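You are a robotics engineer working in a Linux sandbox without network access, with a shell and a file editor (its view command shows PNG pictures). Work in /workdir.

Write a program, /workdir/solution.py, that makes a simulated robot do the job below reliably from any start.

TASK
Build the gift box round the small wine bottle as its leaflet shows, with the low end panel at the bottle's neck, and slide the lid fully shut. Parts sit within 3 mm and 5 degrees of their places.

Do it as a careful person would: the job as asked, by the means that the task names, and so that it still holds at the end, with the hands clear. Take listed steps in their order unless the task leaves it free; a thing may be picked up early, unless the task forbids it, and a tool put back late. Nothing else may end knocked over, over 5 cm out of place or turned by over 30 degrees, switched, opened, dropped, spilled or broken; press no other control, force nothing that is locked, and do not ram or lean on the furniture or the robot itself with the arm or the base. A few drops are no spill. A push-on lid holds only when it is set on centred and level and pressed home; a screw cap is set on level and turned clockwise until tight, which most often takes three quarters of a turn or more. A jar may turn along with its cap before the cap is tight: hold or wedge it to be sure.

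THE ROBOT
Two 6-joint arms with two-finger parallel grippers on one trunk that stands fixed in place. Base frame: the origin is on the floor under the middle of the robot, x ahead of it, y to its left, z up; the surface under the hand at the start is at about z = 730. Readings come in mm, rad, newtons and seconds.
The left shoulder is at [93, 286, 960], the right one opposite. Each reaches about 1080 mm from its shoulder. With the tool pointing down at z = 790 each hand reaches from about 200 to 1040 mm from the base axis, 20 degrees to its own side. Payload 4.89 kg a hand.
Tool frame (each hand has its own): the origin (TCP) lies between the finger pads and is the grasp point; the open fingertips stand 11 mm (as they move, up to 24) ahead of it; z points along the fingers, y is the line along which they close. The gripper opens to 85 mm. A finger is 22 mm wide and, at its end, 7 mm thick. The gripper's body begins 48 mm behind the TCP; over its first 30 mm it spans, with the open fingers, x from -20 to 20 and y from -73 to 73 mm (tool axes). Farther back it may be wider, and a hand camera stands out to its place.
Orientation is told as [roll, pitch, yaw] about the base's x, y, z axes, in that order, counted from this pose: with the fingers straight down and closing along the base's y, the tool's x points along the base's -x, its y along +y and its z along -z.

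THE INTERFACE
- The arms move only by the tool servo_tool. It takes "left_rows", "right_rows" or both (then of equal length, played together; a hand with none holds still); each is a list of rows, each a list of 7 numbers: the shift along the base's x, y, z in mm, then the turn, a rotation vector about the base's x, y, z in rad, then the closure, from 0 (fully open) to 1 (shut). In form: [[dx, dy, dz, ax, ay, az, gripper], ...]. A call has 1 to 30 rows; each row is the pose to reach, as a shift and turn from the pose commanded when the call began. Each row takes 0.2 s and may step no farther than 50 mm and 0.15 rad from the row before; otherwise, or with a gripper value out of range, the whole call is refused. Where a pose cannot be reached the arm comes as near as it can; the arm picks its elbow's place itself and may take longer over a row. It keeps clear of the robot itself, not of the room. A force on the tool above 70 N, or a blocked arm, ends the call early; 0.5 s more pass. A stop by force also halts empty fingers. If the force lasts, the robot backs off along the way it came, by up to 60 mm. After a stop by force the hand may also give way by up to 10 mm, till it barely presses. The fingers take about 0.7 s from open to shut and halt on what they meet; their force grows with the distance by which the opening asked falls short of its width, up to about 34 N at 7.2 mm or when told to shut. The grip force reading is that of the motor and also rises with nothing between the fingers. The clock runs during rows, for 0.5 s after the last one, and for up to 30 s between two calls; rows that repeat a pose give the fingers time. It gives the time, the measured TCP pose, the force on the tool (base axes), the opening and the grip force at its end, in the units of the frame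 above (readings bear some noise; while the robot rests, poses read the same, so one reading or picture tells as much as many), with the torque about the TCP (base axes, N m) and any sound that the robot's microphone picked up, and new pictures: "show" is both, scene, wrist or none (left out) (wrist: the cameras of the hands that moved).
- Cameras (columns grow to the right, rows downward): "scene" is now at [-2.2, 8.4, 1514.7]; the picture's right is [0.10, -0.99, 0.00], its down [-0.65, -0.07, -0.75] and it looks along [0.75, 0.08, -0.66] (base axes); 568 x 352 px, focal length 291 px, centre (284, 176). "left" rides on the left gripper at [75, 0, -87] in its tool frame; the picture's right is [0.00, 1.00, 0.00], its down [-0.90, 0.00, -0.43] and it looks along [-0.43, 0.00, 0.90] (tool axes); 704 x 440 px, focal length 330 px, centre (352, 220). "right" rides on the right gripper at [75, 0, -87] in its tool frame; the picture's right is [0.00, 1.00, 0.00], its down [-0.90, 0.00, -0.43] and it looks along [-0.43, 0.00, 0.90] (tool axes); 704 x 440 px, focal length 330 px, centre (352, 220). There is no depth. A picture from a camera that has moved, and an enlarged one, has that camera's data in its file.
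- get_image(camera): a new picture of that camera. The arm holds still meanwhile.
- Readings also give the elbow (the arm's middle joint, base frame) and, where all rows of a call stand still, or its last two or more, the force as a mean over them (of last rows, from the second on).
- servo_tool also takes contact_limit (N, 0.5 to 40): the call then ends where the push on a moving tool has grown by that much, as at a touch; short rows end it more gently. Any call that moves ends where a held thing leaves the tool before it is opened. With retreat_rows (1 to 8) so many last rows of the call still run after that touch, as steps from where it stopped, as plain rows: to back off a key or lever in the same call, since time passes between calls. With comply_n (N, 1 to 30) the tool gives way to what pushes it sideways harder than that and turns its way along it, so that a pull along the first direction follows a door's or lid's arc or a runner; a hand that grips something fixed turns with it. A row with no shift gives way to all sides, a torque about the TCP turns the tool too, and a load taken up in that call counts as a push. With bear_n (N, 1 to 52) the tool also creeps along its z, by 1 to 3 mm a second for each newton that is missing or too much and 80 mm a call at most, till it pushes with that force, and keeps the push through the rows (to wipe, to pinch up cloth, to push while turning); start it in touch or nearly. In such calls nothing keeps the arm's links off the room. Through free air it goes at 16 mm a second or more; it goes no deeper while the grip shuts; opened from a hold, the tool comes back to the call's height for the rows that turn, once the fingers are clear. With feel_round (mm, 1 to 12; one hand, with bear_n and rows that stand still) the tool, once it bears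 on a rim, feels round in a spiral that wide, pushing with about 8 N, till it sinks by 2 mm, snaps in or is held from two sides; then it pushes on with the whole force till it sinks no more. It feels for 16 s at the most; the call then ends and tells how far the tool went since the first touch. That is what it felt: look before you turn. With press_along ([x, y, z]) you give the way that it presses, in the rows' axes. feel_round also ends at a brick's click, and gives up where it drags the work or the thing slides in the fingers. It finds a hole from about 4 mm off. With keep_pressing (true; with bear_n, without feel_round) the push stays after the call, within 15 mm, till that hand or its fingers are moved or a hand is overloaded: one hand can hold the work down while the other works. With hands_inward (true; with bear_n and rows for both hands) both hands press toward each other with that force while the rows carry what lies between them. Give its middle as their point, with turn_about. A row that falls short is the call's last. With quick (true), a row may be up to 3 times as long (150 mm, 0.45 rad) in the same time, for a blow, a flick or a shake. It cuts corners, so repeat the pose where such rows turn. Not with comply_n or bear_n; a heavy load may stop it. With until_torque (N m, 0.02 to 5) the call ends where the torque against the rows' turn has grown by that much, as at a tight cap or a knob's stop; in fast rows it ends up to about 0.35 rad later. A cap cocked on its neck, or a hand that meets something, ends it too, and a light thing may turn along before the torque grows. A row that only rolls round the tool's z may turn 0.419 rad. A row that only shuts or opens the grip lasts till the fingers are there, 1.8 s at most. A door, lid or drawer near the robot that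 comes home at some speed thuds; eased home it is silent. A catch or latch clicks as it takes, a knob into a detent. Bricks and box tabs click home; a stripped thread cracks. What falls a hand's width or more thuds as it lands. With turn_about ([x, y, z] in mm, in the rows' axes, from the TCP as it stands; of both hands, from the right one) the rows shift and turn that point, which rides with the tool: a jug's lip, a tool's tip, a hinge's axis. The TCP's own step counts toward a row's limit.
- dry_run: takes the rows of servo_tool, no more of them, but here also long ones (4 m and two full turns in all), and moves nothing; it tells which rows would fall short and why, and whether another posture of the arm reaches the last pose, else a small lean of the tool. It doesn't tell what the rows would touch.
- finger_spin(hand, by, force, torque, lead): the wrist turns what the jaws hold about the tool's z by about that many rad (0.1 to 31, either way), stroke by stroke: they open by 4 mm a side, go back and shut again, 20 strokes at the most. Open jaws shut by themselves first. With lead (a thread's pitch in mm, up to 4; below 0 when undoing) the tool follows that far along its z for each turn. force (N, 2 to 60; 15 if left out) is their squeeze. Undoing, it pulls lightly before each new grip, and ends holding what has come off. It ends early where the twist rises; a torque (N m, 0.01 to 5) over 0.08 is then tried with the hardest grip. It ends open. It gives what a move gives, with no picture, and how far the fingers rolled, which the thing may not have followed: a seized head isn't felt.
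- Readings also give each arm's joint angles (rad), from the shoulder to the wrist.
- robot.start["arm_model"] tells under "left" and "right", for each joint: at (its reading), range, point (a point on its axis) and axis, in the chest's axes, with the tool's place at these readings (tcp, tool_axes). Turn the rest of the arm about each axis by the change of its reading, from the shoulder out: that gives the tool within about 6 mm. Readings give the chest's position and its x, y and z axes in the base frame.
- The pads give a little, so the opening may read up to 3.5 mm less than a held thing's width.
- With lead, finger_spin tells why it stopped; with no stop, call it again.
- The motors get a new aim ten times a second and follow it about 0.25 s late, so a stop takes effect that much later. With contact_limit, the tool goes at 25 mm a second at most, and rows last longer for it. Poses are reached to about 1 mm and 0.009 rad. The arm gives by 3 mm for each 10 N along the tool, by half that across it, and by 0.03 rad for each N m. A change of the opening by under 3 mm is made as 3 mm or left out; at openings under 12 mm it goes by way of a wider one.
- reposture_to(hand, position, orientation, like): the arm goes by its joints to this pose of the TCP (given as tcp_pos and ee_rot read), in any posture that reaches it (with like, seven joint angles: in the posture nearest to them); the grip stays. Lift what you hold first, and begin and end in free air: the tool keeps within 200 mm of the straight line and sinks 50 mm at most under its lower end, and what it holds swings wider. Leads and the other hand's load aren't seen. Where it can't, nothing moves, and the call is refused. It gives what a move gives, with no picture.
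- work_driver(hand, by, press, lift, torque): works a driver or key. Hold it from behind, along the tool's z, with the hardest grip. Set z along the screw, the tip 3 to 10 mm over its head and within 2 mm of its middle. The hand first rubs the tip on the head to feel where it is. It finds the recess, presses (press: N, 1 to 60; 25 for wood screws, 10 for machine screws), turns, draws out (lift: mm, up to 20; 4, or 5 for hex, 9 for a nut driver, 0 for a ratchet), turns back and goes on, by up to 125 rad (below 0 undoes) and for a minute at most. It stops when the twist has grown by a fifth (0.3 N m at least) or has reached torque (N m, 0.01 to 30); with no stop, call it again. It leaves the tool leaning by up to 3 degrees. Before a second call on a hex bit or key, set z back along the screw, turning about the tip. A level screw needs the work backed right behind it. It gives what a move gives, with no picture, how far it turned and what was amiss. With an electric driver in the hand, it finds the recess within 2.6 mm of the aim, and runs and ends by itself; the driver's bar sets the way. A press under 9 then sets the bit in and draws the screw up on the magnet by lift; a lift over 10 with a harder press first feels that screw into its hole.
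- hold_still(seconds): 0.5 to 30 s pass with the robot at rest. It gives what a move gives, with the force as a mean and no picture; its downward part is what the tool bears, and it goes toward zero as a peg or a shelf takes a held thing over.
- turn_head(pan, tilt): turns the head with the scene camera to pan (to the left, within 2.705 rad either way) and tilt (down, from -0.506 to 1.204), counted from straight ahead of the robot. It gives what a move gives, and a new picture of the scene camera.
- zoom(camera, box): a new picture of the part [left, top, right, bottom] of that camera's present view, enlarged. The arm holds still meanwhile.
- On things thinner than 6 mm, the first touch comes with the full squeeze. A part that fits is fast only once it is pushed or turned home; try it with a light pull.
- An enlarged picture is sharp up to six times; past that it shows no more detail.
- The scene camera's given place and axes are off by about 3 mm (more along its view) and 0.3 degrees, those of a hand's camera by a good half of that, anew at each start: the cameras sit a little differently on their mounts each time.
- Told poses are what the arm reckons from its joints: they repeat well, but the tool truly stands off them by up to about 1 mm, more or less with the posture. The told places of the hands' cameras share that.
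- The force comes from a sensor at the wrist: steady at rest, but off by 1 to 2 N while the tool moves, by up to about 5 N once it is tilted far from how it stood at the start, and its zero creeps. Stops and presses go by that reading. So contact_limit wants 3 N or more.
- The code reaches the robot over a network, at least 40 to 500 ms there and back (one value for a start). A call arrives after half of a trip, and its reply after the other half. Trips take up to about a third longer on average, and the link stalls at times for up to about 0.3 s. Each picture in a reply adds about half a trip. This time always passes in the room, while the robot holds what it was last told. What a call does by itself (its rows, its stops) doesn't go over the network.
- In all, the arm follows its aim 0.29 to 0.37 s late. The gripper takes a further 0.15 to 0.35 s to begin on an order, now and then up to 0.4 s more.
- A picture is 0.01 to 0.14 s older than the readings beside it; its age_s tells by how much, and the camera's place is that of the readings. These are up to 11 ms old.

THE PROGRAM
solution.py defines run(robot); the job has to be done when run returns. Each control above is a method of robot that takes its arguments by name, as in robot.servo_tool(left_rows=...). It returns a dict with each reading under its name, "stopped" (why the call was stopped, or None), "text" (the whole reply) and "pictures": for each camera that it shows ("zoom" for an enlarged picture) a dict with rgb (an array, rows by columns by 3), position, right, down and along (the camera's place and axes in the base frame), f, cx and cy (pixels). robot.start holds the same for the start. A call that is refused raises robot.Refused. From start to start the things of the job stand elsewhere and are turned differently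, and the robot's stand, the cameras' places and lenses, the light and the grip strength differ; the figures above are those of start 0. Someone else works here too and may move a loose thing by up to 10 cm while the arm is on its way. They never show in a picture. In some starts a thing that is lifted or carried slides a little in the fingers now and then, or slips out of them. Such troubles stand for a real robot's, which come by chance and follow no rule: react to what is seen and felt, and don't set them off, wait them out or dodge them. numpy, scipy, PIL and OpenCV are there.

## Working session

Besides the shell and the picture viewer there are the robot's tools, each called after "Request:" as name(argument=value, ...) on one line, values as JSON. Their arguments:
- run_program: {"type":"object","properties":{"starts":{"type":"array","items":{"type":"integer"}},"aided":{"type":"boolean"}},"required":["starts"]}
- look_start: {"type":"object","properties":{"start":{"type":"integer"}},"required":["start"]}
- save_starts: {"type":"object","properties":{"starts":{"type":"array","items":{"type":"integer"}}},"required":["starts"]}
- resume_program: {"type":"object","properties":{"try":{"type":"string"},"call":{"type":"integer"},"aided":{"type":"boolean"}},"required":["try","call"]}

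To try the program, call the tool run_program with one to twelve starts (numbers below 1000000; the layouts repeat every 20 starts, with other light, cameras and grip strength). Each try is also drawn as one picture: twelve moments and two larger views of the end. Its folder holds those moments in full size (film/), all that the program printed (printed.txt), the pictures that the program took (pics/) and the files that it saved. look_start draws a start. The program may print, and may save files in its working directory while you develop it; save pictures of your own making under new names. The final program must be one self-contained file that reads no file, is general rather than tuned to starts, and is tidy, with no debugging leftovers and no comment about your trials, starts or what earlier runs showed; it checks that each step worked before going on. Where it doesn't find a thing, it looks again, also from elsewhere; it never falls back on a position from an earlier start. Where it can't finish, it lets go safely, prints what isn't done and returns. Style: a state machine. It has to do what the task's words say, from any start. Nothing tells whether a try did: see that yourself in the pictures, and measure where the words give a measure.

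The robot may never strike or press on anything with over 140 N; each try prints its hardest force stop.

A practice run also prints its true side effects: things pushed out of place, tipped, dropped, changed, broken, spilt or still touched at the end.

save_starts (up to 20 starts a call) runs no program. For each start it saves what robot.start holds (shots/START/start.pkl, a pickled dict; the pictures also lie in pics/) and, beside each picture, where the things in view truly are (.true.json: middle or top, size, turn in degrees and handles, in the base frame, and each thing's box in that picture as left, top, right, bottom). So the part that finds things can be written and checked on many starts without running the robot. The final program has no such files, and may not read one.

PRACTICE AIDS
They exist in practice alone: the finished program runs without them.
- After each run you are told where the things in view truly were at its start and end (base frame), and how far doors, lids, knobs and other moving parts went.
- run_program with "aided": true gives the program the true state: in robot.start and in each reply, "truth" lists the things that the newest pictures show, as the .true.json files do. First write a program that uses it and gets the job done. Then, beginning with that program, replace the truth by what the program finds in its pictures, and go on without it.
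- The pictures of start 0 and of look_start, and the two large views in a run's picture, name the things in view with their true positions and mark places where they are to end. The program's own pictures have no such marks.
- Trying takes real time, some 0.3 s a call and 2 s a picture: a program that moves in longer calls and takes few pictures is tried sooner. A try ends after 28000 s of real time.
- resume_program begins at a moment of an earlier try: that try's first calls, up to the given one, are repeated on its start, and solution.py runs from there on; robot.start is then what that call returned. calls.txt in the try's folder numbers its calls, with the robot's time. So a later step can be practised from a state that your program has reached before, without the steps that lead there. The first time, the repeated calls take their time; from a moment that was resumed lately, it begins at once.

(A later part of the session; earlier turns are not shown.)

```bash
cd /workdir; ls; ls runs | tail -5; ls runs/013_start1; cat runs/013_start1/log.txt; cat solution.py; wc -l dev/src/*.py
```

```text
dev
pics
runs
shots
solution.py
start0
tab.py
tab.txt
010_start13
011_start15
011_start2
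012_start2
013_start1
calls.txt
film
film.png
log.txt
m001_kit.jpg
m001_kit.pkl
m002_kit.jpg
m002_kit.pkl
m003_kit.jpg
m003_kit.pkl
m004_head.jpg
m004_head.pkl
m005_locate.jpg
m005_locate.pkl
m006_locate.jpg
m006_locate.pkl
m007_loose.jpg
m007_loose.pkl
m008_held.jpg
m008_held.pkl
m009_held.jpg
m009_held.pkl
m010_seated.jpg
m010_seated.pkl
m011_loose.jpg
m011_loose.pkl
m012_held.jpg
m012_held.pkl
m013_held.jpg
m013_held.pkl
m014_seated.jpg
m014_seated.pkl
pics
printed.txt
solution.py
survey step 0 call 0 t 0 real 0
calibrate step 0 call 3 t 8 real 4
   1 kit d [-1.  -0.4  0.8] [-0.  -0.   0.3] sup [np.float64(1.0), 0.0, np.float64(0.98)]  at [739.  114.6 749.8] 0.2s
   2 kit d [-3.3  4.8 -3.8] [-0.  -0.  -0.8] sup [np.float64(0.99), np.float64(0.97), np.float64(0.98), np.float64(0.94)] [ 0.8 -1.2  3.8 -1.4 -0.7  5.1] at [735.7 119.4 745.9] 0.5s
   3 kit d [-1.4 -1.   2.7] [-0.  -0.   0.5] sup [np.float64(1.0), np.float64(0.99), np.float64(1.0), np.float64(1.0)] [-1.3 -0.1 -3.7 -2.8  2.6  1.2] at [734.3 118.4 748.7] 0.5s
   4 head d [0. 0. 0.] [0. 0. 0.] sup [np.float64(0.99), 0.0, np.float64(0.97)] [-0.1 -1.5 -3.7 -3.5 -1.7  1.6] at [734.3 118.4 748.7] 0.8s
   5 locate bottle (array([ 809.1, -302. ,  839.6]), array([-0.,  0.,  1.]), np.float64(-80.0)) 0.92 0.5s
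   6 locate foot cradle (array([546.6, 508.9, 743.1]), array([-0.,  0.,  1.]), np.float64(97.0)) 0.94 0.7s
choose step 0 call 24 t 57 real 33
   plan corner post left cost 1.0 [ 0.   0.  72.9] [ 0. -0. -1.] w 18.0 38.0 True
approach step 0 call 24 t 57 real 33
   7 loose d [-0.2 -0.2 -0.2] [-0.7 -0.  -2.2] sup [np.float64(0.89)] 0.89 at [604.1 -96.8 789.7] 0.0s
grip step 0 call 26 t 66 real 38
     f [0.2 0.  0. ] [0. 3. 1.]
   opening 18.3
lift step 0 call 28 t 73 real 42
     f [ 0.2 -0.5 -0.6] [8. 2. 0.]
carry step 0 call 29 t 75 real 44
align step 0 call 30 t 82 real 50
   7 box d [0.3 0.2 0.1] [-0.1 -0.1 -0.1] sup [np.float64(0.97), np.float64(1.0)] 0.99 at [734.5 118.6 748.8] 0.1s
   8 held d [ 0.2  1.1 -1.8] [0.3 0.2 0.7] sup [np.float64(0.86), np.float64(0.79)] 0.82 at [786.9 227.6 817.7] 0.1s
     f [-0.1 -0.3 -0.6] [ 5. -1.  0.]
insert step 0 call 33 t 84 real 53
   ! 34 stopped in row 12 (left hand): the force on the tool changed by as muc []
     f [ 0.1 -0.3 -0.7] [5. 1. 0.]
  SETBACK the corner post sticks 3 mm before its seat
recover step 0 call 34 t 87 real 55
     f [ 0.3 -0.2 -0.5] [ 2.  4. -2.]
align step 0 call 35 t 90 real 57
   8 box d [-0.1  0.1  0.2] [ 0.  -0.  -0.1] sup [np.float64(0.96), np.float64(1.0)] 0.98 at [734.5 118.7 749. ] 0.1s
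   9 held d [ 0.  -0.   0.4] [ 0.  -0.1  0.1] sup [np.float64(0.87), np.float64(0.75)] 0.8 at [786.7 226.6 820.7] 0.1s
     f [ 0.1 -0.3 -0.6] [ 5.  2. -2.]
insert step 0 call 38 t 92 real 59
     f [ 0.2 -0.1  0.4] [3. 3. 2.]
   short -0.4
release step 0 call 39 t 95 real 62
inspect step 0 call 41 t 99 real 64
   9 box d [-0.   0.   0.2] [0. 0. 0.] sup [np.float64(0.98), np.float64(1.0)] 0.99 at [734.5 118.7 749.2] 0.1s
   10 seated d [-0.2 -0.1 -0.1] [0.3 0.  0.6] sup [np.float64(0.9), np.float64(0.8)] 0.83 at [786.6 226.5 789.6] 0.1s
choose step 0 call 43 t 99 real 65
   plan corner post right cost 0.4 [ 0.   0.  72.9] [ 0. -0. -1.] w 18.0 38.0 True
approach step 1 call 44 t 105 real 67
   11 loose d [ 0.2  1.  -0.2] [ 0.5  0.2 -1.3] sup [np.float64(0.93)] 0.93 at [ 604.5 -245.6  789.7] 0.0s
grip step 1 call 46 t 109 real 70
     f [0.3 0.3 0.5] [-4.  4.  0.]
   opening 18.1
lift step 1 call 48 t 116 real 73
     f [ 0.4 -0.5  0.2] [ 6.  5. -2.]
carry step 1 call 49 t 118 real 75
align step 1 call 50 t 123 real 79
   11 box d [ 0.5 -0.5 -1. ] [ 0.  -0.1  0.2] sup [np.float64(0.98), np.float64(1.0)] 0.93 at [735.  118.3 748.1] 0.2s
   12 held d [ 2.9 -0.1 -4.2] [0.3 2.1 0. ] sup [np.float64(0.9), np.float64(0.92)] 0.91 at [789.1  10.7 816. ] 0.1s
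     f [ 0.1 -0.3 -0.2] [4. 1. 0.]
   12 box d [-0.2 -0.   0.2] [ 0. -0.  0.] sup [np.float64(0.98), np.float64(1.0)] 0.93 at [734.8 118.2 748.3] 0.2s
   13 held d [ 0.6 -0.1 -0.8] [0.  0.3 0.1] sup [np.float64(0.9), np.float64(0.86)] 0.88 at [786.9  10.5 818.8] 0.1s
     f [ 0.5 -0.3 -0.1] [ 4.  7. -2.]
insert step 1 call 56 t 127 real 84
     f [1.  0.  3.8] [-2. -5.  1.]
   short -0.4
release step 1 call 57 t 130 real 87
inspect step 1 call 59 t 134 real 90
   13 box d [-0.2 -0.1  0.3] [ 0.1 -0.  -0.1] sup [np.float64(0.99), np.float64(1.0)] 0.93 at [734.6 118.1 748.6] 0.2s
   14 seated d [ 1.6  0.2 -1.4] [ 0.  -1.3  0.4] sup [np.float64(0.98), np.float64(0.97)] 0.98 at [788.3  10.5 788. ] 0.1s
  SETBACK the corner post does not sit right
import sys; sys.path.insert(0,'/workdir/dev')
import logged
def run(robot):
    logged.run(robot,lambda job,n:n=='choose' and any(p.step==1 for p in job.bench.parts) or sum(job.setbacks)>1)
  154 dev/src/a_geometry.py
  220 dev/src/b_models.py
  216 dev/src/c_vision.py
  199 dev/src/d_arm.py
  219 dev/src/e_bench.py
  223 dev/src/f_planner.py
  315 dev/src/g_job.py
 1546 total
```

```bash
cd /workdir/dev; cat src/a_geometry.py src/b_models.py
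```

```text
"""Builds the wine gift box round its bottle, in the order of the leaflet, and slides the lid shut.

Every thing has a model made of boxes and edges. The edges are fitted to the pictures to tell
where it is; the boxes tell what hides it and what a hand would run into. Lengths are in mm,
angles in degrees unless they are named as rad, poses are 4 x 4 matrices in the base frame.
"""
import functools
import itertools
from dataclasses import dataclass

import cv2
import numpy as np
from scipy.spatial.transform import Rotation

X, Y, Z = np.eye(3)


# ---------------------------------------------------------------------------- poses and boxes

def frame(at=(0, 0, 0), turn=(0, 0, 0)):
    """The pose at a point, turned by a rotation vector in degrees."""
    pose = np.eye(4)
    pose[:3, :3] = Rotation.from_rotvec(np.radians(turn)).as_matrix()
    pose[:3, 3] = at
    return pose


def level(x, y, z, yaw=0.0):
    return frame((x, y, z), yaw * Z)


def from_axes(x, y, z, at):
    return np.vstack([np.column_stack([x, y, z, at]), [0, 0, 0, 1]])


def inverse(pose):
    return np.linalg.inv(pose)


def shifted(pose, by):
    return frame(by) @ pose


def backed(pose, by):
    """A tool pose drawn back along its fingers."""
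    return pose @ frame(-by * Z)


def placed(pose, points):
    return np.asarray(points, float) @ pose[:3, :3].T + pose[:3, 3]


def unit(vectors):
    vectors = np.asarray(vectors, float)
    return vectors / np.maximum(np.linalg.norm(vectors, axis=-1, keepdims=True), 1e-9)


def cross(a, b):
    """The cross product of two single vectors, much faster than numpy's."""
    return np.array([a[1] * b[2] - a[2] * b[1], a[2] * b[0] - a[0] * b[2], a[0] * b[1] - a[1] * b[0]])


def turn_between(start, end):
    """The rotation vector, in degrees and base axes, that turns one pose into the other."""
    return np.degrees(Rotation.from_matrix(end[:3, :3] @ start[:3, :3].T).as_rotvec())


def apart(start, end):
    """Distance and angle between two poses."""
    return np.linalg.norm(end[:3, 3] - start[:3, 3]), np.linalg.norm(turn_between(start, end))


def angle_between(a, b):
    return np.degrees(np.arccos(np.clip(unit(a) @ unit(b), -1, 1)))


def heading(direction):
    return np.degrees(np.arctan2(direction[1], direction[0]))


def blend(start, end, share, extra_turns=0):
    """A pose on the way between two others; the turn about the vertical may go the long way."""
    whole = Rotation.from_matrix(end[:3, :3] @ start[:3, :3].T)
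    quat = whole.as_quat(canonical=True)
    twist = np.degrees(2 * np.arctan2(quat[2], quat[3]))
    swing = turn_between(start, frame(turn=-twist * Z) @ end)
    pose = frame(turn=share * (twist + 360 * extra_turns) * Z) @ frame(turn=share * swing) @ start
    pose[:3, 3] = start[:3, 3] + share * (end[:3, 3] - start[:3, 3])
    return pose


def boxes(*spans):
    """Boxes from (x0, x1, y0, y1, z0, z1). Each is five rows: its axes, middle and half size."""
    spans = np.reshape(spans, (-1, 3, 2)).astype(float)
    axes = np.tile(np.eye(3), (len(spans), 1, 1))
    half = np.abs(spans[..., 1] - spans[..., 0]) / 2
    return np.concatenate([axes, spans.mean(2)[:, None], half[:, None]], 1)


def beam(start, end, across, width, depth):
    """A box from one point to another, `width` wide along the direction `across`."""
    start, end = np.asarray(start, float), np.asarray(end, float)
    along = unit(end - start)
    third = unit(cross(along, across))
    half = np.array([np.linalg.norm(end - start), width, depth]) / 2
    return np.array([[along, cross(third, along), third, (start + end) / 2, half]])


def placed_boxes(pose, group):
    moved = group.copy()
    moved[:, :4] = group[:, :4] @ pose[:3, :3].T
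    moved[:, 3] += pose[:3, 3]
    return moved


def grown(group, by):
    bigger = group.copy()
    bigger[:, 4] += by
    return bigger


def corners(group):
    signs = np.array(list(itertools.product((-1, 1), repeat=3)))
    return group[:, None, 3] + (signs * group[:, None, 4]) @ group[:, :3]


def clearance(first, second):
    """The least gap between two groups of boxes, by separating axes; at most 60."""
    span = [np.einsum('nij,ni->nj', np.abs(g[:, :3]), g[:, 4]) for g in (first, second)]
    rough = np.abs(first[:, None, 3] - second[None, :, 3]) - span[0][:, None] - span[1][None]
    near = np.nonzero(rough.max(2) < 60)
    if not len(near[0]):
        return 60.0
    a, b = first[near[0]], second[near[1]]
    crossed = np.cross(a[:, :3, None], b[:, None, :3]).reshape(-1, 9, 3)
    axes = np.concatenate([a[:, :3], b[:, :3], unit(crossed)], 1)
    gaps = np.abs(np.einsum('nkj,nj->nk', axes, b[:, 3] - a[:, 3]))
    for g in (a, b):
        gaps -= np.einsum('nki,ni->nk', np.abs(axes @ g[:, :3].transpose(0, 2, 1)), g[:, 4])
    gaps[:, 6:][np.linalg.norm(crossed, axis=2) < 1e-3] = -np.inf
    return min(60.0, gaps.max(1).min())


def hidden(eye, points, group):
    """Which points have one of the boxes between them and the eye."""
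    origin = np.einsum('mij,mj->mi', group[:, :3], eye - group[:, 3])
    rays = np.einsum('mij,nj->nmi', group[:, :3], points - eye)
    rays[np.abs(rays) < 1e-9] = 1e-9
    half = group[:, 4] - 0.4
    low, high = (-half - origin) / rays, (half - origin) / rays
    enters, leaves = np.minimum(low, high).max(2), np.maximum(low, high).min(2)
    return ((enters < leaves) & (enters > 0) & (enters < 0.998)).any(1)


# ---------------------------------------------------------------------------- models of the things

def edge(start, end, normal_a, normal_b, step):
    """Marks along an edge. Each is four rows: point, direction, the normals of its two faces."""
    length = np.linalg.norm(end - start)
    count = max(1, int(length / step))
    points = start + np.outer((np.arange(count) + 0.5) / count, end - start)
    return np.array([[point, (end - start) / length, normal_a, normal_b] for point in points])


def prism(outline, low, high, axes=(X, Y, Z), step=2.0):
    """Marks on the outer edges of a counter-clockwise outline drawn out along the third axis."""
    ring = np.array(outline, float) @ np.array(axes[:2])
    up = axes[2]
    sides = unit(np.roll(ring, -1, 0) - ring)
    normal = np.cross(axes[0], axes[1])
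    outward = np.cross(sides, normal)
    marks = []
    for k, (point, following) in enumerate(zip(ring, np.roll(ring, -1, 0))):
        marks.append(edge(point + low * up, following + low * up, outward[k], -up, step))
        marks.append(edge(point + high * up, following + high * up, outward[k], up, step))
        if np.cross(sides[k - 1], sides[k]) @ normal > 0.6:
            marks.append(edge(point + low * up, point + high * up, outward[k - 1], outward[k], step))
    return np.concatenate(marks)


def block(x0, x1, y0, y1, z0, z1, step=2.0):
    return prism([(x0, y0), (x1, y0), (x1, y1), (x0, y1)], z0, z1, step=step)


def rim(x, y, half_x, half_y, step=2.0):
    """Marks round a rectangle that is seen from above at z = 0."""
    marks = block(x - half_x, x + half_x, y - half_y, y + half_y, -10, 0, step)
    marks = marks[marks[:, 0, 2] == 0]
    marks[:, 2:] = Z
    return marks


class Shape:
    """A solid: `solids` are its boxes and `marks` lie on its edges."""

    def __init__(self, spans, marks=None, step=2.0):
        self.solids = boxes(*spans)
        self.marks = np.concatenate(marks or [block(*span, step) for span in spans])
        self.corners = corners(self.solids).reshape(-1, 3)
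        self.middle = (self.corners.min(0) + self.corners.max(0)) / 2

    def marks_for(self, eye):
        """Points and directions of the edges that are turned to an eye, given in its own frame."""
        sight = unit(eye - self.marks[:, 0])
        facing = np.einsum('nkj,nj->nk', self.marks[:, 2:], sight)
        outline = (facing.max(1) > 0.02) & (facing.min(1) <= 0.02)
        return self.marks[outline | (facing.min(1) > 0.15), :2]


class BottleShape(Shape):
    """A solid of revolution about z, whose outline depends on where it is seen from."""
    PROFILE = np.array([(0, 26), (107, 26), (142, 13), (157, 13), (158, 13.3), (196, 13.3)])

    def __init__(self):
        spans = [(-a, a, -b, b, 0, 110) for a, b in ((26, 8), (8, 26), (22, 16), (16, 22))]
        spans += [(-17, 17, -17, 17, 110, 130), (-13, 13, -7, 7, 130, 196), (-7, 7, -13, 13, 130, 196)]
        rings = []
        for radius, z, end in ((26, 0, -Z), (13.3, 158, None), (13.3, 196, Z)):
            for angle in np.arange(0, 2 * np.pi, 2 / radius):
                out = np.cos(angle) * X + np.sin(angle) * Y
                rings.append([[radius * out + z * Z, np.cross(Z, out), out, out if end is None else end]])
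        super().__init__(spans, rings)

    def marks_for(self, eye):
        z = np.arange(2.0, 195, 2.5)
        radius = np.interp(z, *self.PROFILE.T)
        slope = (np.interp(z + 2, *self.PROFILE.T) - np.interp(z - 2, *self.PROFILE.T)) / 4
        cosine = (radius + slope * (eye[2] - z)) / np.hypot(eye[0], eye[1])
        z, radius, slope, cosine = (v[np.abs(cosine) < 0.95] for v in (z, radius, slope, cosine))
        marks = [super().marks_for(eye)]
        for side in (-1, 1):
            angle = np.arctan2(eye[1], eye[0]) + side * np.arccos(cosine)
            out = np.outer(np.cos(angle), X) + np.outer(np.sin(angle), Y)
            marks.append(np.stack([radius[:, None] * out + np.outer(z, Z),
                                   unit(slope[:, None] * out + Z)], 1))
        return np.concatenate(marks)


def cradle_shape(half, height, radius):
    """A plate whose notch is an arc round the bottle's axis, which lies 40 above its foot."""
    limit = np.arccos((40 - height) / radius)
    arc = [(radius * np.sin(a), 40 - radius * np.cos(a)) for a in np.linspace(limit, -limit, 8)]
    outline = [(-half, 0), (half, 0), (half, height), *arc, (-half, height)]
    spans = [(-half, half, -4, 4, 0, 40 - radius)]
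    spans += [(s * arc[0][0], s * half, -4, 4, 0, height) for s in (-1, 1)]
    spans += [(s * arc[2][0], s * half, -4, 4, 0, arc[2][1]) for s in (-1, 1)]
    return Shape(spans, [prism(outline, -4, 4, (X, Z, Y), 1.5)])


def post_shape():
    """Grooves run down the +x and +y faces; z = 0 is the shoulder above the tenon."""
    outline = [(-9, -9), (9, -9), (9, -3.3), (4.7, -3.3), (4.7, 3.3), (9, 3.3), (9, 9),
               (3.3, 9), (3.3, 4.7), (-3.3, 4.7), (-3.3, 9), (-9, 9)]
    tenon = (-6, 6, -6, 6, -7.5, 0)
    spans = [(-9, 4.7, -9, 4.7, 0, 76), (0, 9, -9, -3.3, 0, 76), (-9, -3.3, 0, 9, 0, 76),
             (3.3, 9, 3.3, 9, 0, 76), tenon]
    return Shape(spans, [prism(outline, 0, 76), block(-6, 6, -6, 6, -7, 0)])


def lid_shape():
    """The tapered nose is at -x and the handle at +x; z = 0 is the underside."""
    outline = [(-111, -40.5), (-107, -42.5), (111, -42.5), (111, 42.5), (-107, 42.5), (-111, 40.5)]
    plate = prism(outline, 0, 6, step=3.0)
    nose = plate[:, 0, 0] < -110
    plate[nose, 0, 2] = 1.2 + 0.6 * plate[nose, 0, 2]
    spans = [(-111, 111, -42.5, 42.5, 0, 6), (94.5, 110.5, -26, 26, 6, 22)]
    return Shape(spans, [plate, block(95, 110, -25.5, 25.5, 6, 21.5)])


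@dataclass(frozen=True, eq=False)
class Kind:
    """A sort of part.

    spots: points inside it that show its material. ups: its axes that can point up when it
    lies loose. sites: where fingers can take it, best first, each the axis along which they
    close and the box between them. twins: turns about z that leave it as it was. entries: how
    far before its seat it meets the box, each time anew. way_out: the floor's direction from
    which it comes.
    """
    name: str
    shape: Shape
    material: str
    spots: tuple
    ups: tuple
    sites: tuple
    twins: tuple = (0,)
    entries: tuple = (8.0,)
    way_out: tuple = (0, 0, 1)


def panel_kind(name, shape, half, height, face, twins):
    sites = [(1, (x - 11, x + 11, *face, height - 18, height)) for x in (0, -half / 2, half / 2)]
    sites += [(2, (x - 11, x + 11, -3, 3, 0, height)) for x in (0, -half / 2, half / 2)]
    spots = [(x * half, 0, z * height) for x in (0, -0.8, 0.8) for z in (0.45, 0.15, 0.7)]
    return Kind(name, shape, 'pine', tuple(spots), (Z, Y, -Y, -Z), tuple(sites), twins, (76.0,))


# Plates have x along their length, y across their faces and z = 0 at their lower edge.
POST = Kind('corner post', post_shape(), 'walnut', tuple((0, 0, z) for z in (38, 8, 23, 53, 68)),
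            (X, -X, Y, -Y, Z, -Z),
            tuple((axis, (-9, 9, -9, 9, z, z + 30)) for z in (46, 23) for axis in (0, 1)))
FOOT_CRADLE = Kind('foot cradle', cradle_shape(35, 27, 26.4), 'cherry',
                   ((0, 0, 7), (-15, 0, 8), (15, 0, 8), (-29, 0, 7), (29, 0, 7), (-29, 0, 20), (29, 0, 20)),
                   (Z, Y, -Z),
                   ((0, (-35, 35, -4, 4, 11, 27)), (0, (-35, 35, -4, 4, 0, 16)),
                    (1, (9, 31, -4, 4, 10, 21)), (1, (-31, -9, -4, 4, 10, 21))),
                   (0, 180))
NECK_CRADLE = Kind('neck cradle', cradle_shape(22, 37, 13.4), 'cherry',
                   ((0, 0, 15), (-16, 0, 7), (16, 0, 7), (-17, 0, 28), (17, 0, 28)), (Z, Y, -Z, X),
                   ((1, (-11, 11, -4, 4, 11, 29)), (0, (-22, 22, -4, 4, 15, 37))), (0, 180))
BOTTLE = Kind('bottle', BottleShape(), 'capsule', ((0, 0, 178), (0, 0, 166), (0, 0, 190)), (Z, Y),
              ((0, (-26, 26, -9, 9, 67, 89)), (0, (-26, 26, -9, 9, 82, 104))), tuple(range(0, 360, 10)), (10.0,))
SIDE_PANEL = panel_kind('side panel', Shape([(-103, 103, -3, 3, 0, 76), (-98.6, 98.6, 3, 13, 71, 76),
                                             (-98.6, 98.6, 3, 13, 58.7, 64.7)]), 103, 76, (-3, 13), (0,))
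TALL_PANEL = panel_kind('tall end panel', Shape([(-47, 47, -3, 3, 0, 76)]), 47, 76, (-3, 3), (0, 180))
LOW_PANEL = panel_kind('low end panel', Shape([(-47, 47, -3, 3, 0, 64)]), 47, 64, (-3, 3), (0, 180))
LID = Kind('lid', lid_shape(), 'pine', tuple((x, y, 3) for x in (0, -90, 70) for y in (0, -30, 30)), (Z,),
           ((0, (94.5, 110.5, -11, 11, 7, 22)),), (0,), (222.0, 212.0, 204.0, 6.0), (0, -1, 0))

# The box floor has z = 0 at its top and the bottle's foot towards +y.
FLOOR = Shape([(-67, 67, -123, 123, -14, 0)],
              [rim(0, 0, 67, 123), rim(0, 60, 35.2, 4.2), rim(0, -72, 22.2, 4.2)]
              + [rim(x, y, 6.2, 6.2) for x in (-52, 52) for y in (-108, 108)])

# The leaflet's steps, each with its part's seat in the floor's frame.
STEPS = [(POST, level(52, 108, 0, 180)), (POST, level(52, -108, 0, 90)),
         (POST, level(-52, 108, 0, -90)), (POST, level(-52, -108, 0, 0)),
         (FOOT_CRADLE, level(0, 60, -8)), (NECK_CRADLE, level(0, -72, -8)),
         (BOTTLE, frame((0, 98, 32), 90 * X)),
         (SIDE_PANEL, level(52, 0, 0, 90)), (SIDE_PANEL, level(-52, 0, 0, -90)),
         (TALL_PANEL, level(0, 108, 0)), (LOW_PANEL, level(0, -108, 0)),
         (LID, level(0, -6, 64.8, -90))]

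# The kit's frame is that of the floor as it is laid out on the board.
TABLE_HEIGHT, TABLE_TOP, BOARD_TOP = 730.0, -26.0, -14.0
BOARD = Shape([(-170, 140, -440, 440, TABLE_TOP, BOARD_TOP)], step=6.0)
RACK_SPANS = [(-148, -112, -395, -185, BOARD_TOP, 0), (-135, -84, 177, 423, BOARD_TOP, -1),
              (-84, 75, 177, 423, BOARD_TOP, 11)]
RACKS = Shape(RACK_SPANS + [(-56, 16, -385, -190, BOARD_TOP, 2)], [block(*span, 4.0) for span in RACK_SPANS])
TABLE_AND_LEAFLETS = np.concatenate([boxes((-900, 900, -1200, 1200, -90, TABLE_TOP)),
                                     beam((161, 0, -28), (307, 0, 237), Y, 880, 8)])
RACKED = [(POST, level(-130, y, 0, yaw)) for y, yaw in ((-215, 0), (-265, -90), (-315, -90), (-365, 180))]
RACKED += [(NECK_CRADLE, level(-115, 236, -9.5, -90)), (SIDE_PANEL, level(50, 300, -9.5, -90)),
           (SIDE_PANEL, level(-5, 300, -9.5, -90)), (TALL_PANEL, level(-60, 236, -9.5, -90)),
           (LOW_PANEL, level(-60, 364, -9.5, -90)), (LID, level(-20, -286, 2, -90))]


class Body:
    """A shape at the pose where it is believed to be."""

    def __init__(self, shape, pose):
        self.shape, self.pose = shape, pose

    @property
    def solids(self):
        return placed_boxes(self.pose, self.shape.solids)

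    @property
    def middle(self):
        return placed(self.pose, self.shape.middle)

    @property
    def corners(self):
        return placed(self.pose, self.shape.corners)


class Part(Body):
    """A part of the kit; `step` is the number of the step that built it in, if one has."""

    def __init__(self, kind, pose):
        super().__init__(kind.shape, pose)
        self.kind, self.step = kind, None
```

```bash
cd /workdir/dev; cat src/c_vision.py src/d_arm.py
```

```text
# ---------------------------------------------------------------------------- fitting models to pictures

EDGE_CONTRAST = 0.025

# For each material: the logarithms of red and of blue over green, and how far they may stray.
MATERIALS = {'teal': (-0.36, 0.03, 0.2), 'pine': (0.2, -0.36, 0.25), 'walnut': (0.3, -0.15, 0.22),
             'cherry': (0.75, -0.5, 0.35), 'capsule': (1.3, 0.2, 0.8)}


class View:
    """A picture with its camera's pose, and the boxes of the robot that stood in it."""

    def __init__(self, picture, pose, robot_solids):
        self.pose = pose
        self.image = cv2.GaussianBlur(picture['rgb'].astype(np.float32), (0, 0), 0.8)
        self.size = np.array(self.image.shape[1::-1])
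        self.focal = picture['f']
        self.centre = np.array([picture['cx'], picture['cy']]) - 0.5
        self.robot_solids = robot_solids

    @property
    def eye(self):
        return self.pose[:3, 3]

    def project(self, points):
        local = (points - self.eye) @ self.pose[:3, :3]
        return self.centre + self.focal * local[..., :2] / np.maximum(local[..., 2:], 1e-3)

    def on_plane(self, pixels, z):
        """Where the rays through these pixels meet the level plane at z."""
        flat = (np.asarray(pixels, float) - self.centre) / self.focal
        rays = flat @ self.pose[:3, :2].T + self.pose[:3, 2]
        return self.eye + rays * ((z - self.eye[2]) / np.minimum(rays[..., 2:], -1e-3))

    def shows(self, points, solids):
        """Which points lie in the picture and are hidden neither by the boxes nor by the robot."""
        pixels = self.project(points)
        seen = ((pixels > 4) & (pixels < self.size - 5)).all(-1)
        seen[seen] = ~hidden(self.eye, points[seen], np.concatenate([solids, self.robot_solids]))
        return seen

    def sample(self, pixels):
        pixels = pixels.astype(np.float32)
        return cv2.remap(self.image, pixels[..., 0], pixels[..., 1], cv2.INTER_LINEAR,
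                         borderMode=cv2.BORDER_REPLICATE)

    def read(self, values, points):
        """Looks up a map of the picture's size where the points appear; 0 outside it."""
        pixels = np.rint(self.project(points)).astype(int)
        inside = ((pixels >= 0) & (pixels < self.size)).all(-1)
        pixels[~inside] = 0
        return values[pixels[..., 1], pixels[..., 0]] * inside

    def likeness(self, material):
        """For each pixel, from 0 to 1, how well its colour suits a material."""
        red, blue, stray = MATERIALS[material]
        logs = np.log(self.image + 5)
        off = np.hypot(logs[..., 0] - logs[..., 1] - red, logs[..., 2] - logs[..., 1] - blue)
        return np.clip(3 * (1.15 - off / stray), 0, 1)

    def edge_maps(self, blur):
        """For eight directions across an edge, how clear such an edge is near each pixel."""
        brightness = np.linalg.norm(self.image, axis=2) + 60
        down, right = np.gradient(self.image, axis=(0, 1))
        changes = [np.linalg.norm(right * np.cos(a) + down * np.sin(a), axis=2) / brightness
                   for a in np.arange(8) * np.pi / 8]
        maps = [np.clip((changes[k] - changes[k - 4] - EDGE_CONTRAST / 2) / 0.05, 0, 1) for k in range(8)]
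        disc = cv2.getStructuringElement(cv2.MORPH_ELLIPSE, (2 * int(blur / 2) + 1,) * 2)
        return [cv2.GaussianBlur(cv2.dilate(merit.astype(np.float32), disc), (0, 0), blur) for merit in maps]


class Trace:
    """The edges of one body as they should appear in one view, and what the picture has there."""

    def __init__(self, view, body, solids):
        self.view, self.body = view, body
        marks = body.shape.marks_for(placed(inverse(body.pose), view.eye))
        points = placed(body.pose, marks[:, 0])
        ahead = view.project(points + 0.5 * marks[:, 1] @ body.pose[:3, :3].T)
        pixels = view.project(points)
        keep = view.shows(points, solids)
        depth = np.linalg.norm(points - view.eye, axis=1)
        keep &= np.linalg.norm(ahead - pixels, axis=1) > 0.1 * view.focal / depth
        self.points, self.pixels = marks[keep, 0], pixels[keep]
        self.along = unit(ahead - pixels)[keep]
        self.across = self.along[:, ::-1] * (-1, 1)
        self.found = self.strength = None

    def __len__(self):
        return len(self.points)

    def contrast(self, reach):
        """Relative change of colour per pixel across each mark, from -reach to reach."""
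        steps = np.arange(-reach - 1, reach + 2)
        line = self.pixels[:, None] + steps[:, None] * self.across[:, None]
        colours = sum(self.view.sample(line + k * self.along[:, None]) for k in (-1.5, 0, 1.5)) / 3
        change = np.linalg.norm(colours[:, 2:] - colours[:, :-2], axis=2) / 2
        return change / (np.linalg.norm(colours[:, 1:-1], axis=2) + 60)

    def match(self, reach):
        """Finds for each mark the most telling edge within reach."""
        contrast = self.contrast(reach + 1)
        before, here, after = contrast[:, :-2], contrast[:, 1:-1], contrast[:, 2:]
        steps = np.arange(-reach, reach + 1)
        peaks = (here >= before) & (here > after) & (here > EDGE_CONTRAST)
        merit = peaks * np.minimum(here, 0.15) * np.exp(-(steps / (reach + 0.5)) ** 2)
        best = (np.arange(len(self)), merit.argmax(1))
        bend = np.minimum(before[best] - 2 * here[best] + after[best], -1e-9)
        offset = steps[best[1]] + np.clip((before[best] - after[best]) / (2 * bend), -1, 1)
        self.found = self.pixels + offset[:, None] * self.across
        self.strength = peaks[best] * np.minimum(here[best] / 0.08, 1)

    def misses(self):
        pixels = self.view.project(placed(self.body.pose, self.points))
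        return np.einsum('nj,nj->n', self.found - pixels, self.across)

    def slopes(self, freedom):
        """Pixels across each edge for each of the six motions of a freedom."""
        points = placed(self.body.pose, self.points)
        axes = self.view.pose[:3, :3]
        local = (points - self.view.eye) @ axes
        depth_part = -np.einsum('nj,nj->n', self.across, local[:, :2] / local[:, 2:])
        pull = self.view.focal / local[:, 2:] * np.column_stack([self.across, depth_part]) @ axes.T
        result = np.zeros((len(self), 6))
        for mover, sign in ((self.body, 1), (self.view, -1)):
            if mover in freedom.pivots:
                pivot = freedom.pivots[mover] @ freedom.motion
                result[:, :3] += sign * pull @ pivot[:3, :3]
                result[:, 3:] += sign * np.radians(np.cross(points - pivot[:3, 3], pull) @ pivot[:3, :3])
        return result


class Freedom:
    """Lets bodies or cameras shift and turn together, each way by about its spread.

    The six motions are counted in the pivot's axes; without a pivot, in each mover's own.
    """

    def __init__(self, movers, spread, pivot=None):
        self.pivots = {mover: mover.pose if pivot is None else pivot for mover in movers}
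        self.starts = {mover: mover.pose for mover in movers}
        self.spread = np.maximum(spread, 1e-3)
        self.value, self.expected = np.zeros(6), np.zeros(6)

    @property
    def motion(self):
        return frame(self.value[:3], self.value[3:])

    def add(self, change):
        self.value = self.value + change
        for mover, pivot in self.pivots.items():
            mover.pose = pivot @ self.motion @ inverse(pivot) @ self.starts[mover]


def traces_of(views, bodies, scenery):
    solids = np.concatenate([body.solids for body in dict.fromkeys([*bodies, *scenery])])
    traces = [Trace(view, body, solids) for view in views for body in bodies]
    return [trace for trace in traces if len(trace)]


def grid(*ranges):
    """All combinations of the six motions; each is 0 or (from, to, step)."""
    axes = [np.arange(r[0], r[1] + r[2] / 2, r[2]) if r else [0.0] for r in ranges]
    return np.array(list(itertools.product(*axes)))


def scores(traces, freedom, changes, slack):
    """How well the edges would lie on contrast after each change, give or take `slack` mm."""
    total = np.zeros(len(changes))
    for trace in traces:
        moves = changes @ trace.slopes(freedom).T
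        reach = int(min(np.abs(moves).max(), 90)) + 2
        merit = np.clip((trace.contrast(reach) - EDGE_CONTRAST / 2) / 0.06, 0, 1)
        blur = max(0.7, slack * trace.view.focal / np.linalg.norm(trace.body.middle - trace.view.eye))
        merit = cv2.GaussianBlur(merit, (int(6 * blur) | 1, 1), blur)
        index = np.clip(np.rint(moves).astype(int) + reach, 0, 2 * reach)
        total += merit[np.arange(len(trace)), index].sum(1)
    return total


def search(views, bodies, scenery, freedom, changes, slack=0.7):
    """Moves a freedom to the best of many trial changes, as a start for `fit`."""
    total = scores(traces_of(views, bodies, scenery), freedom, changes, slack)
    freedom.add(changes[total.argmax()])


def fit(views, bodies, scenery, freedoms, reaches=(6, 4, 2, 2)):
    """Moves the freedoms till the bodies' edges lie on those of the pictures."""
    weight = np.concatenate([1 / freedom.spread ** 2 for freedom in freedoms])
    for reach in reaches:
        traces = traces_of(views, bodies, scenery)
        for trace in traces:
            trace.match(reach)
        for _ in range(3):
            normal = np.diag(weight)
            pull = -weight * np.concatenate([freedom.value for freedom in freedoms])
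            for trace in traces:
                misses = trace.misses()
                trust = trace.strength / (1 + (misses / (0.3 * reach)) ** 2)
                slopes = np.hstack([trace.slopes(freedom) for freedom in freedoms])
                normal = normal + (slopes.T * trust) @ slopes
                pull = pull + slopes.T @ (trust * misses)
            for freedom, change in zip(freedoms, np.linalg.solve(normal, pull).reshape(-1, 6)):
                freedom.add(change)


def support(views, bodies, scenery, within=1.3):
    """The share of the bodies' visible edges that the pictures confirm."""
    traces = traces_of(views, bodies, scenery)
    confirmed = 0
    for trace in traces:
        trace.match(2)
        confirmed += np.sum((trace.strength > 0) & (np.abs(trace.misses()) < within))
    return confirmed / max(20, sum(map(len, traces)))


# ---------------------------------------------------------------------------- the arms and cameras

FULL_OPENING = 85.0
TOOL_DOWN = np.diag([-1.0, 1.0, -1.0, 1.0])
HAND_CAMERA = frame((75, 0, -87), -25.5 * Y) @ frame(turn=90 * Z)


class Setback(Exception):
    """A step went wrong; the message tells how."""


def fingertip(opening):
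    """How far ahead of the TCP the fingertips stand; they swing on links of 57 mm."""
    return 24 - 57.15 + np.sqrt(57.15 ** 2 - (opening / 2 - 6.2) ** 2)


@functools.lru_cache(None)
def finger_solids(opening):
    tip, inner = fingertip(opening), opening / 2
    spans = []
    for s in (-1, 1):
        spans += [(-11, 11, s * inner, s * (inner + 7), tip - 38, tip),
                  (-7.5, 7.5, s * (inner + 7), s * (inner + 14), tip - 42, tip - 7)]
    return boxes(*spans)


@functools.lru_cache(None)
def palm_solids(opening):
    """Finger links, gripper body, camera and the box opposite the camera, in the tool frame."""
    tip, inner = fingertip(opening), opening / 2
    group = [boxes((-20, 20, -73, 73, -80, -48), (-38, 38, -38, 38, -200, -76),
                   (62, 100, -16, 16, -122, -81), (-57, -30, -25, 25, -130, -78))]
    for s in (-1, 1):
        group.append(beam((0, s * (inner + 14), tip - 38), (0, s * 66, -56), X, 28, 16))
        group.append(beam((0, s * (inner + 8), tip - 42), (0, s * 14, -72), X, 39, 12))
    return np.concatenate(group)


@dataclass
class Posture:
    """How much reach an arm has left, how far its wrist is spun, and the beams along its links."""
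    spare_reach: float
    spin: float
    beams: list

    def links(self):
        return np.concatenate([beam(start, end, across, size, size) for start, end, across, size in self.beams])


class Arm:
    """One arm: its kinematics, its latest readings, what it holds and the rows that move it."""

    def __init__(self, robot, name):
        self.robot, self.name = robot, name
        self.side = 1 if name == 'left' else -1
        model = robot.start['arm_model'][name]
        points, axes = np.array(model['point']), np.array(model['axis'])
        self.base = points[0] + robot.start['chest position']
        self.upper = np.linalg.norm(cross(points[3] - points[1], axes[1]))
        self.fore = np.linalg.norm(cross(points[4] - points[3], axes[1]))
        self.offset = (points[5] - points[0]) @ axes[1]
        self.wrist = abs((points[6] - points[5]) @ axes[5])
        self.hand = abs((np.array(model['tcp']) - points[5]) @ axes[6])
        self.spin_limit = np.degrees(model['range'][6][1]) - 5
        self.load = self.hold = None
        self.bias = np.zeros(3)
        self.read(robot.start)
        self.asked = FULL_OPENING if self.opening > 80 else 0.0

    def read(self, reply):
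        turn = Rotation.from_euler('xyz', reply[self.name + '_ee_rot']).as_rotvec(degrees=True)
        self.reading = frame(reply[self.name + '_tcp_pos'], turn) @ TOOL_DOWN
        self.opening = float(np.clip(reply[self.name + '_opening'], 0, FULL_OPENING))
        self.force = np.array(reply[self.name + '_ft_force'])
        self.believe(shifted(self.reading, self.bias))

    def believe(self, pose):
        self.pose = pose
        if self.load:
            self.load.pose = pose @ self.hold

    def carry(self, part):
        """From now on the part rides with the tool as it stands; None for an empty hand."""
        self.load = part
        self.hold = inverse(self.pose) @ part.pose if part else None

    def posture(self, pose):
        """The elbow-up posture for a tool pose; None if it is out of reach or near a lock."""
        tool = pose[:3, 2]
        centre = pose[:3, 3] - self.hand * tool
        out = (centre - self.base)[:2]
        if np.linalg.norm(out) < 300:
            return None
        bearing = np.arctan2(out[1], out[0]) - np.arcsin(self.offset / np.linalg.norm(out))
        ahead = np.cos(bearing) * X + np.sin(bearing) * Y
        aside = cross(Z, ahead)
        link = cross(tool, aside)
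        if np.linalg.norm(link) < 0.35:
            return None
        link = unit(link)
        knuckle = centre - self.wrist * link
        root = knuckle - self.offset * aside
        reach = np.linalg.norm(root - self.base)
        spare = self.upper + self.fore - reach
        spin = np.degrees(np.arctan2(cross(link, pose[:3, 0]) @ tool, -link @ pose[:3, 0]))
        if spare < 6 or abs(spin) > self.spin_limit:
            return None
        line = (root - self.base) / reach
        foot = (reach ** 2 + self.upper ** 2 - self.fore ** 2) / (2 * reach)
        elbow = self.base + foot * line + np.sqrt(self.upper ** 2 - foot ** 2) * cross(line, aside)
        inward = np.sign(self.offset) * aside
        return Posture(spare, spin, [
            (centre - 60 * tool, centre + 60 * tool, link, 84), (knuckle - 60 * link, centre, aside, 84),
            (root - 60 * inward, knuckle, link, 84), (elbow, root, aside, 90),
            (self.base + 138 * inward, elbow + 138 * inward, aside, 130)])

    @property
    def solids(self):
        """The boxes of the arm and hand as they stand."""
        hand = np.concatenate([finger_solids(round(self.opening)), palm_solids(round(self.opening))])
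        posture = self.posture(self.pose)
        return np.concatenate([placed_boxes(self.pose, hand)] + ([posture.links] if posture else []))

    def follow(self, poses, **options):
        """Runs through poses, one for each row; tells why it stopped, if it did.

        The readings are noisier than the motion, so a goal that they confirm is taken as reached.
        """
        closure = 1 - self.asked / FULL_OPENING
        for first in range(0, len(poses), 29):
            chunk = poses[first:first + 29]
            rows = [[*(pose[:3, 3] - self.pose[:3, 3]), *np.radians(turn_between(self.pose, pose)), closure]
                    for pose in chunk + chunk[-1:]]
            reply = self.robot.servo_tool(**{self.name + '_rows': np.array(rows).tolist()}, show='none', **options)
            self.read(reply)
            distance, angle = apart(self.pose, chunk[-1])
            if reply['stopped'] or distance > 12:
                return reply['stopped'] or 'the arm fell short'
            if distance < 2.5 and angle < 1:
                self.believe(chunk[-1])
        return None

    def line(self, goal, step=30.0, **options):
        return self.follow(between(self.pose, goal, step), **options)

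    def set_opening(self, opening):
        self.asked = float(np.clip(opening, 0, FULL_OPENING))
        self.follow([self.pose] * 2)


def between(start, end, step=30.0, extra_turns=0):
    """Poses on a straight line, at most `step` mm and 7 degrees apart; the last is the end."""
    turned = sum(apart(blend(start, end, k / 4, extra_turns), blend(start, end, (k + 1) / 4, extra_turns))[1]
                 for k in range(4))
    count = int(max(apart(start, end)[0] / step, turned / min(7.0, step)) - 0.01) + 1
    return [blend(start, end, k / count, extra_turns) for k in range(1, count + 1)]


class Cameras:
    """Takes pictures and corrects their told poses by what calibration has found."""

    def __init__(self, robot, arms):
        self.robot, self.arms = robot, arms
        names = ['scene'] + [arm.name for arm in arms]
        self.mounts = {name: np.eye(4) for name in names}
        self.shifts = {name: np.zeros(3) for name in names}
        self.overview = self.view('scene', robot.start['pictures']['scene'])

    def told(self, name, picture):
        pose = from_axes(*(picture[key] for key in ('right', 'down', 'along', 'position')))
        pose[:3, :3] = Rotation.from_matrix(pose[:3, :3]).as_matrix()
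        return shifted(pose, self.shifts[name])

    def view(self, name, picture):
        robot_solids = grown(np.concatenate([arm.solids for arm in self.arms]), 2.0)
        return View(picture, self.told(name, picture) @ self.mounts[name], robot_solids)

    def hand(self, arm):
        """A picture from a hand. Its pose is the steadiest measure of the tool's."""
        picture = self.robot.get_image(camera=arm.name)['pictures'][arm.name]
        arm.believe(self.told(arm.name, picture) @ inverse(HAND_CAMERA))
        arm.bias = arm.pose[:3, 3] - arm.reading[:3, 3]
        return self.view(arm.name, picture)

    def turn_head(self, pan, tilt):
        self.overview = self.view('scene', self.robot.turn_head(pan=pan, tilt=tilt)['pictures']['scene'])

    def scene(self, points):
        """The part of the head's view that shows these points, enlarged."""
        size = self.overview.size
        pixels = self.overview.project(points)
        low, high = pixels.min(0) - 4, pixels.max(0) + 4
        extent = size * np.clip(np.max((high - low) / size), 1 / 6, 1)
        corner = np.clip((low + high - extent) / 2, 0, size - extent)
        box = [int(value) for value in (*corner, *(corner + extent))]
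        return self.view('scene', self.robot.zoom(camera='scene', box=box)['pictures']['zoom'])
```

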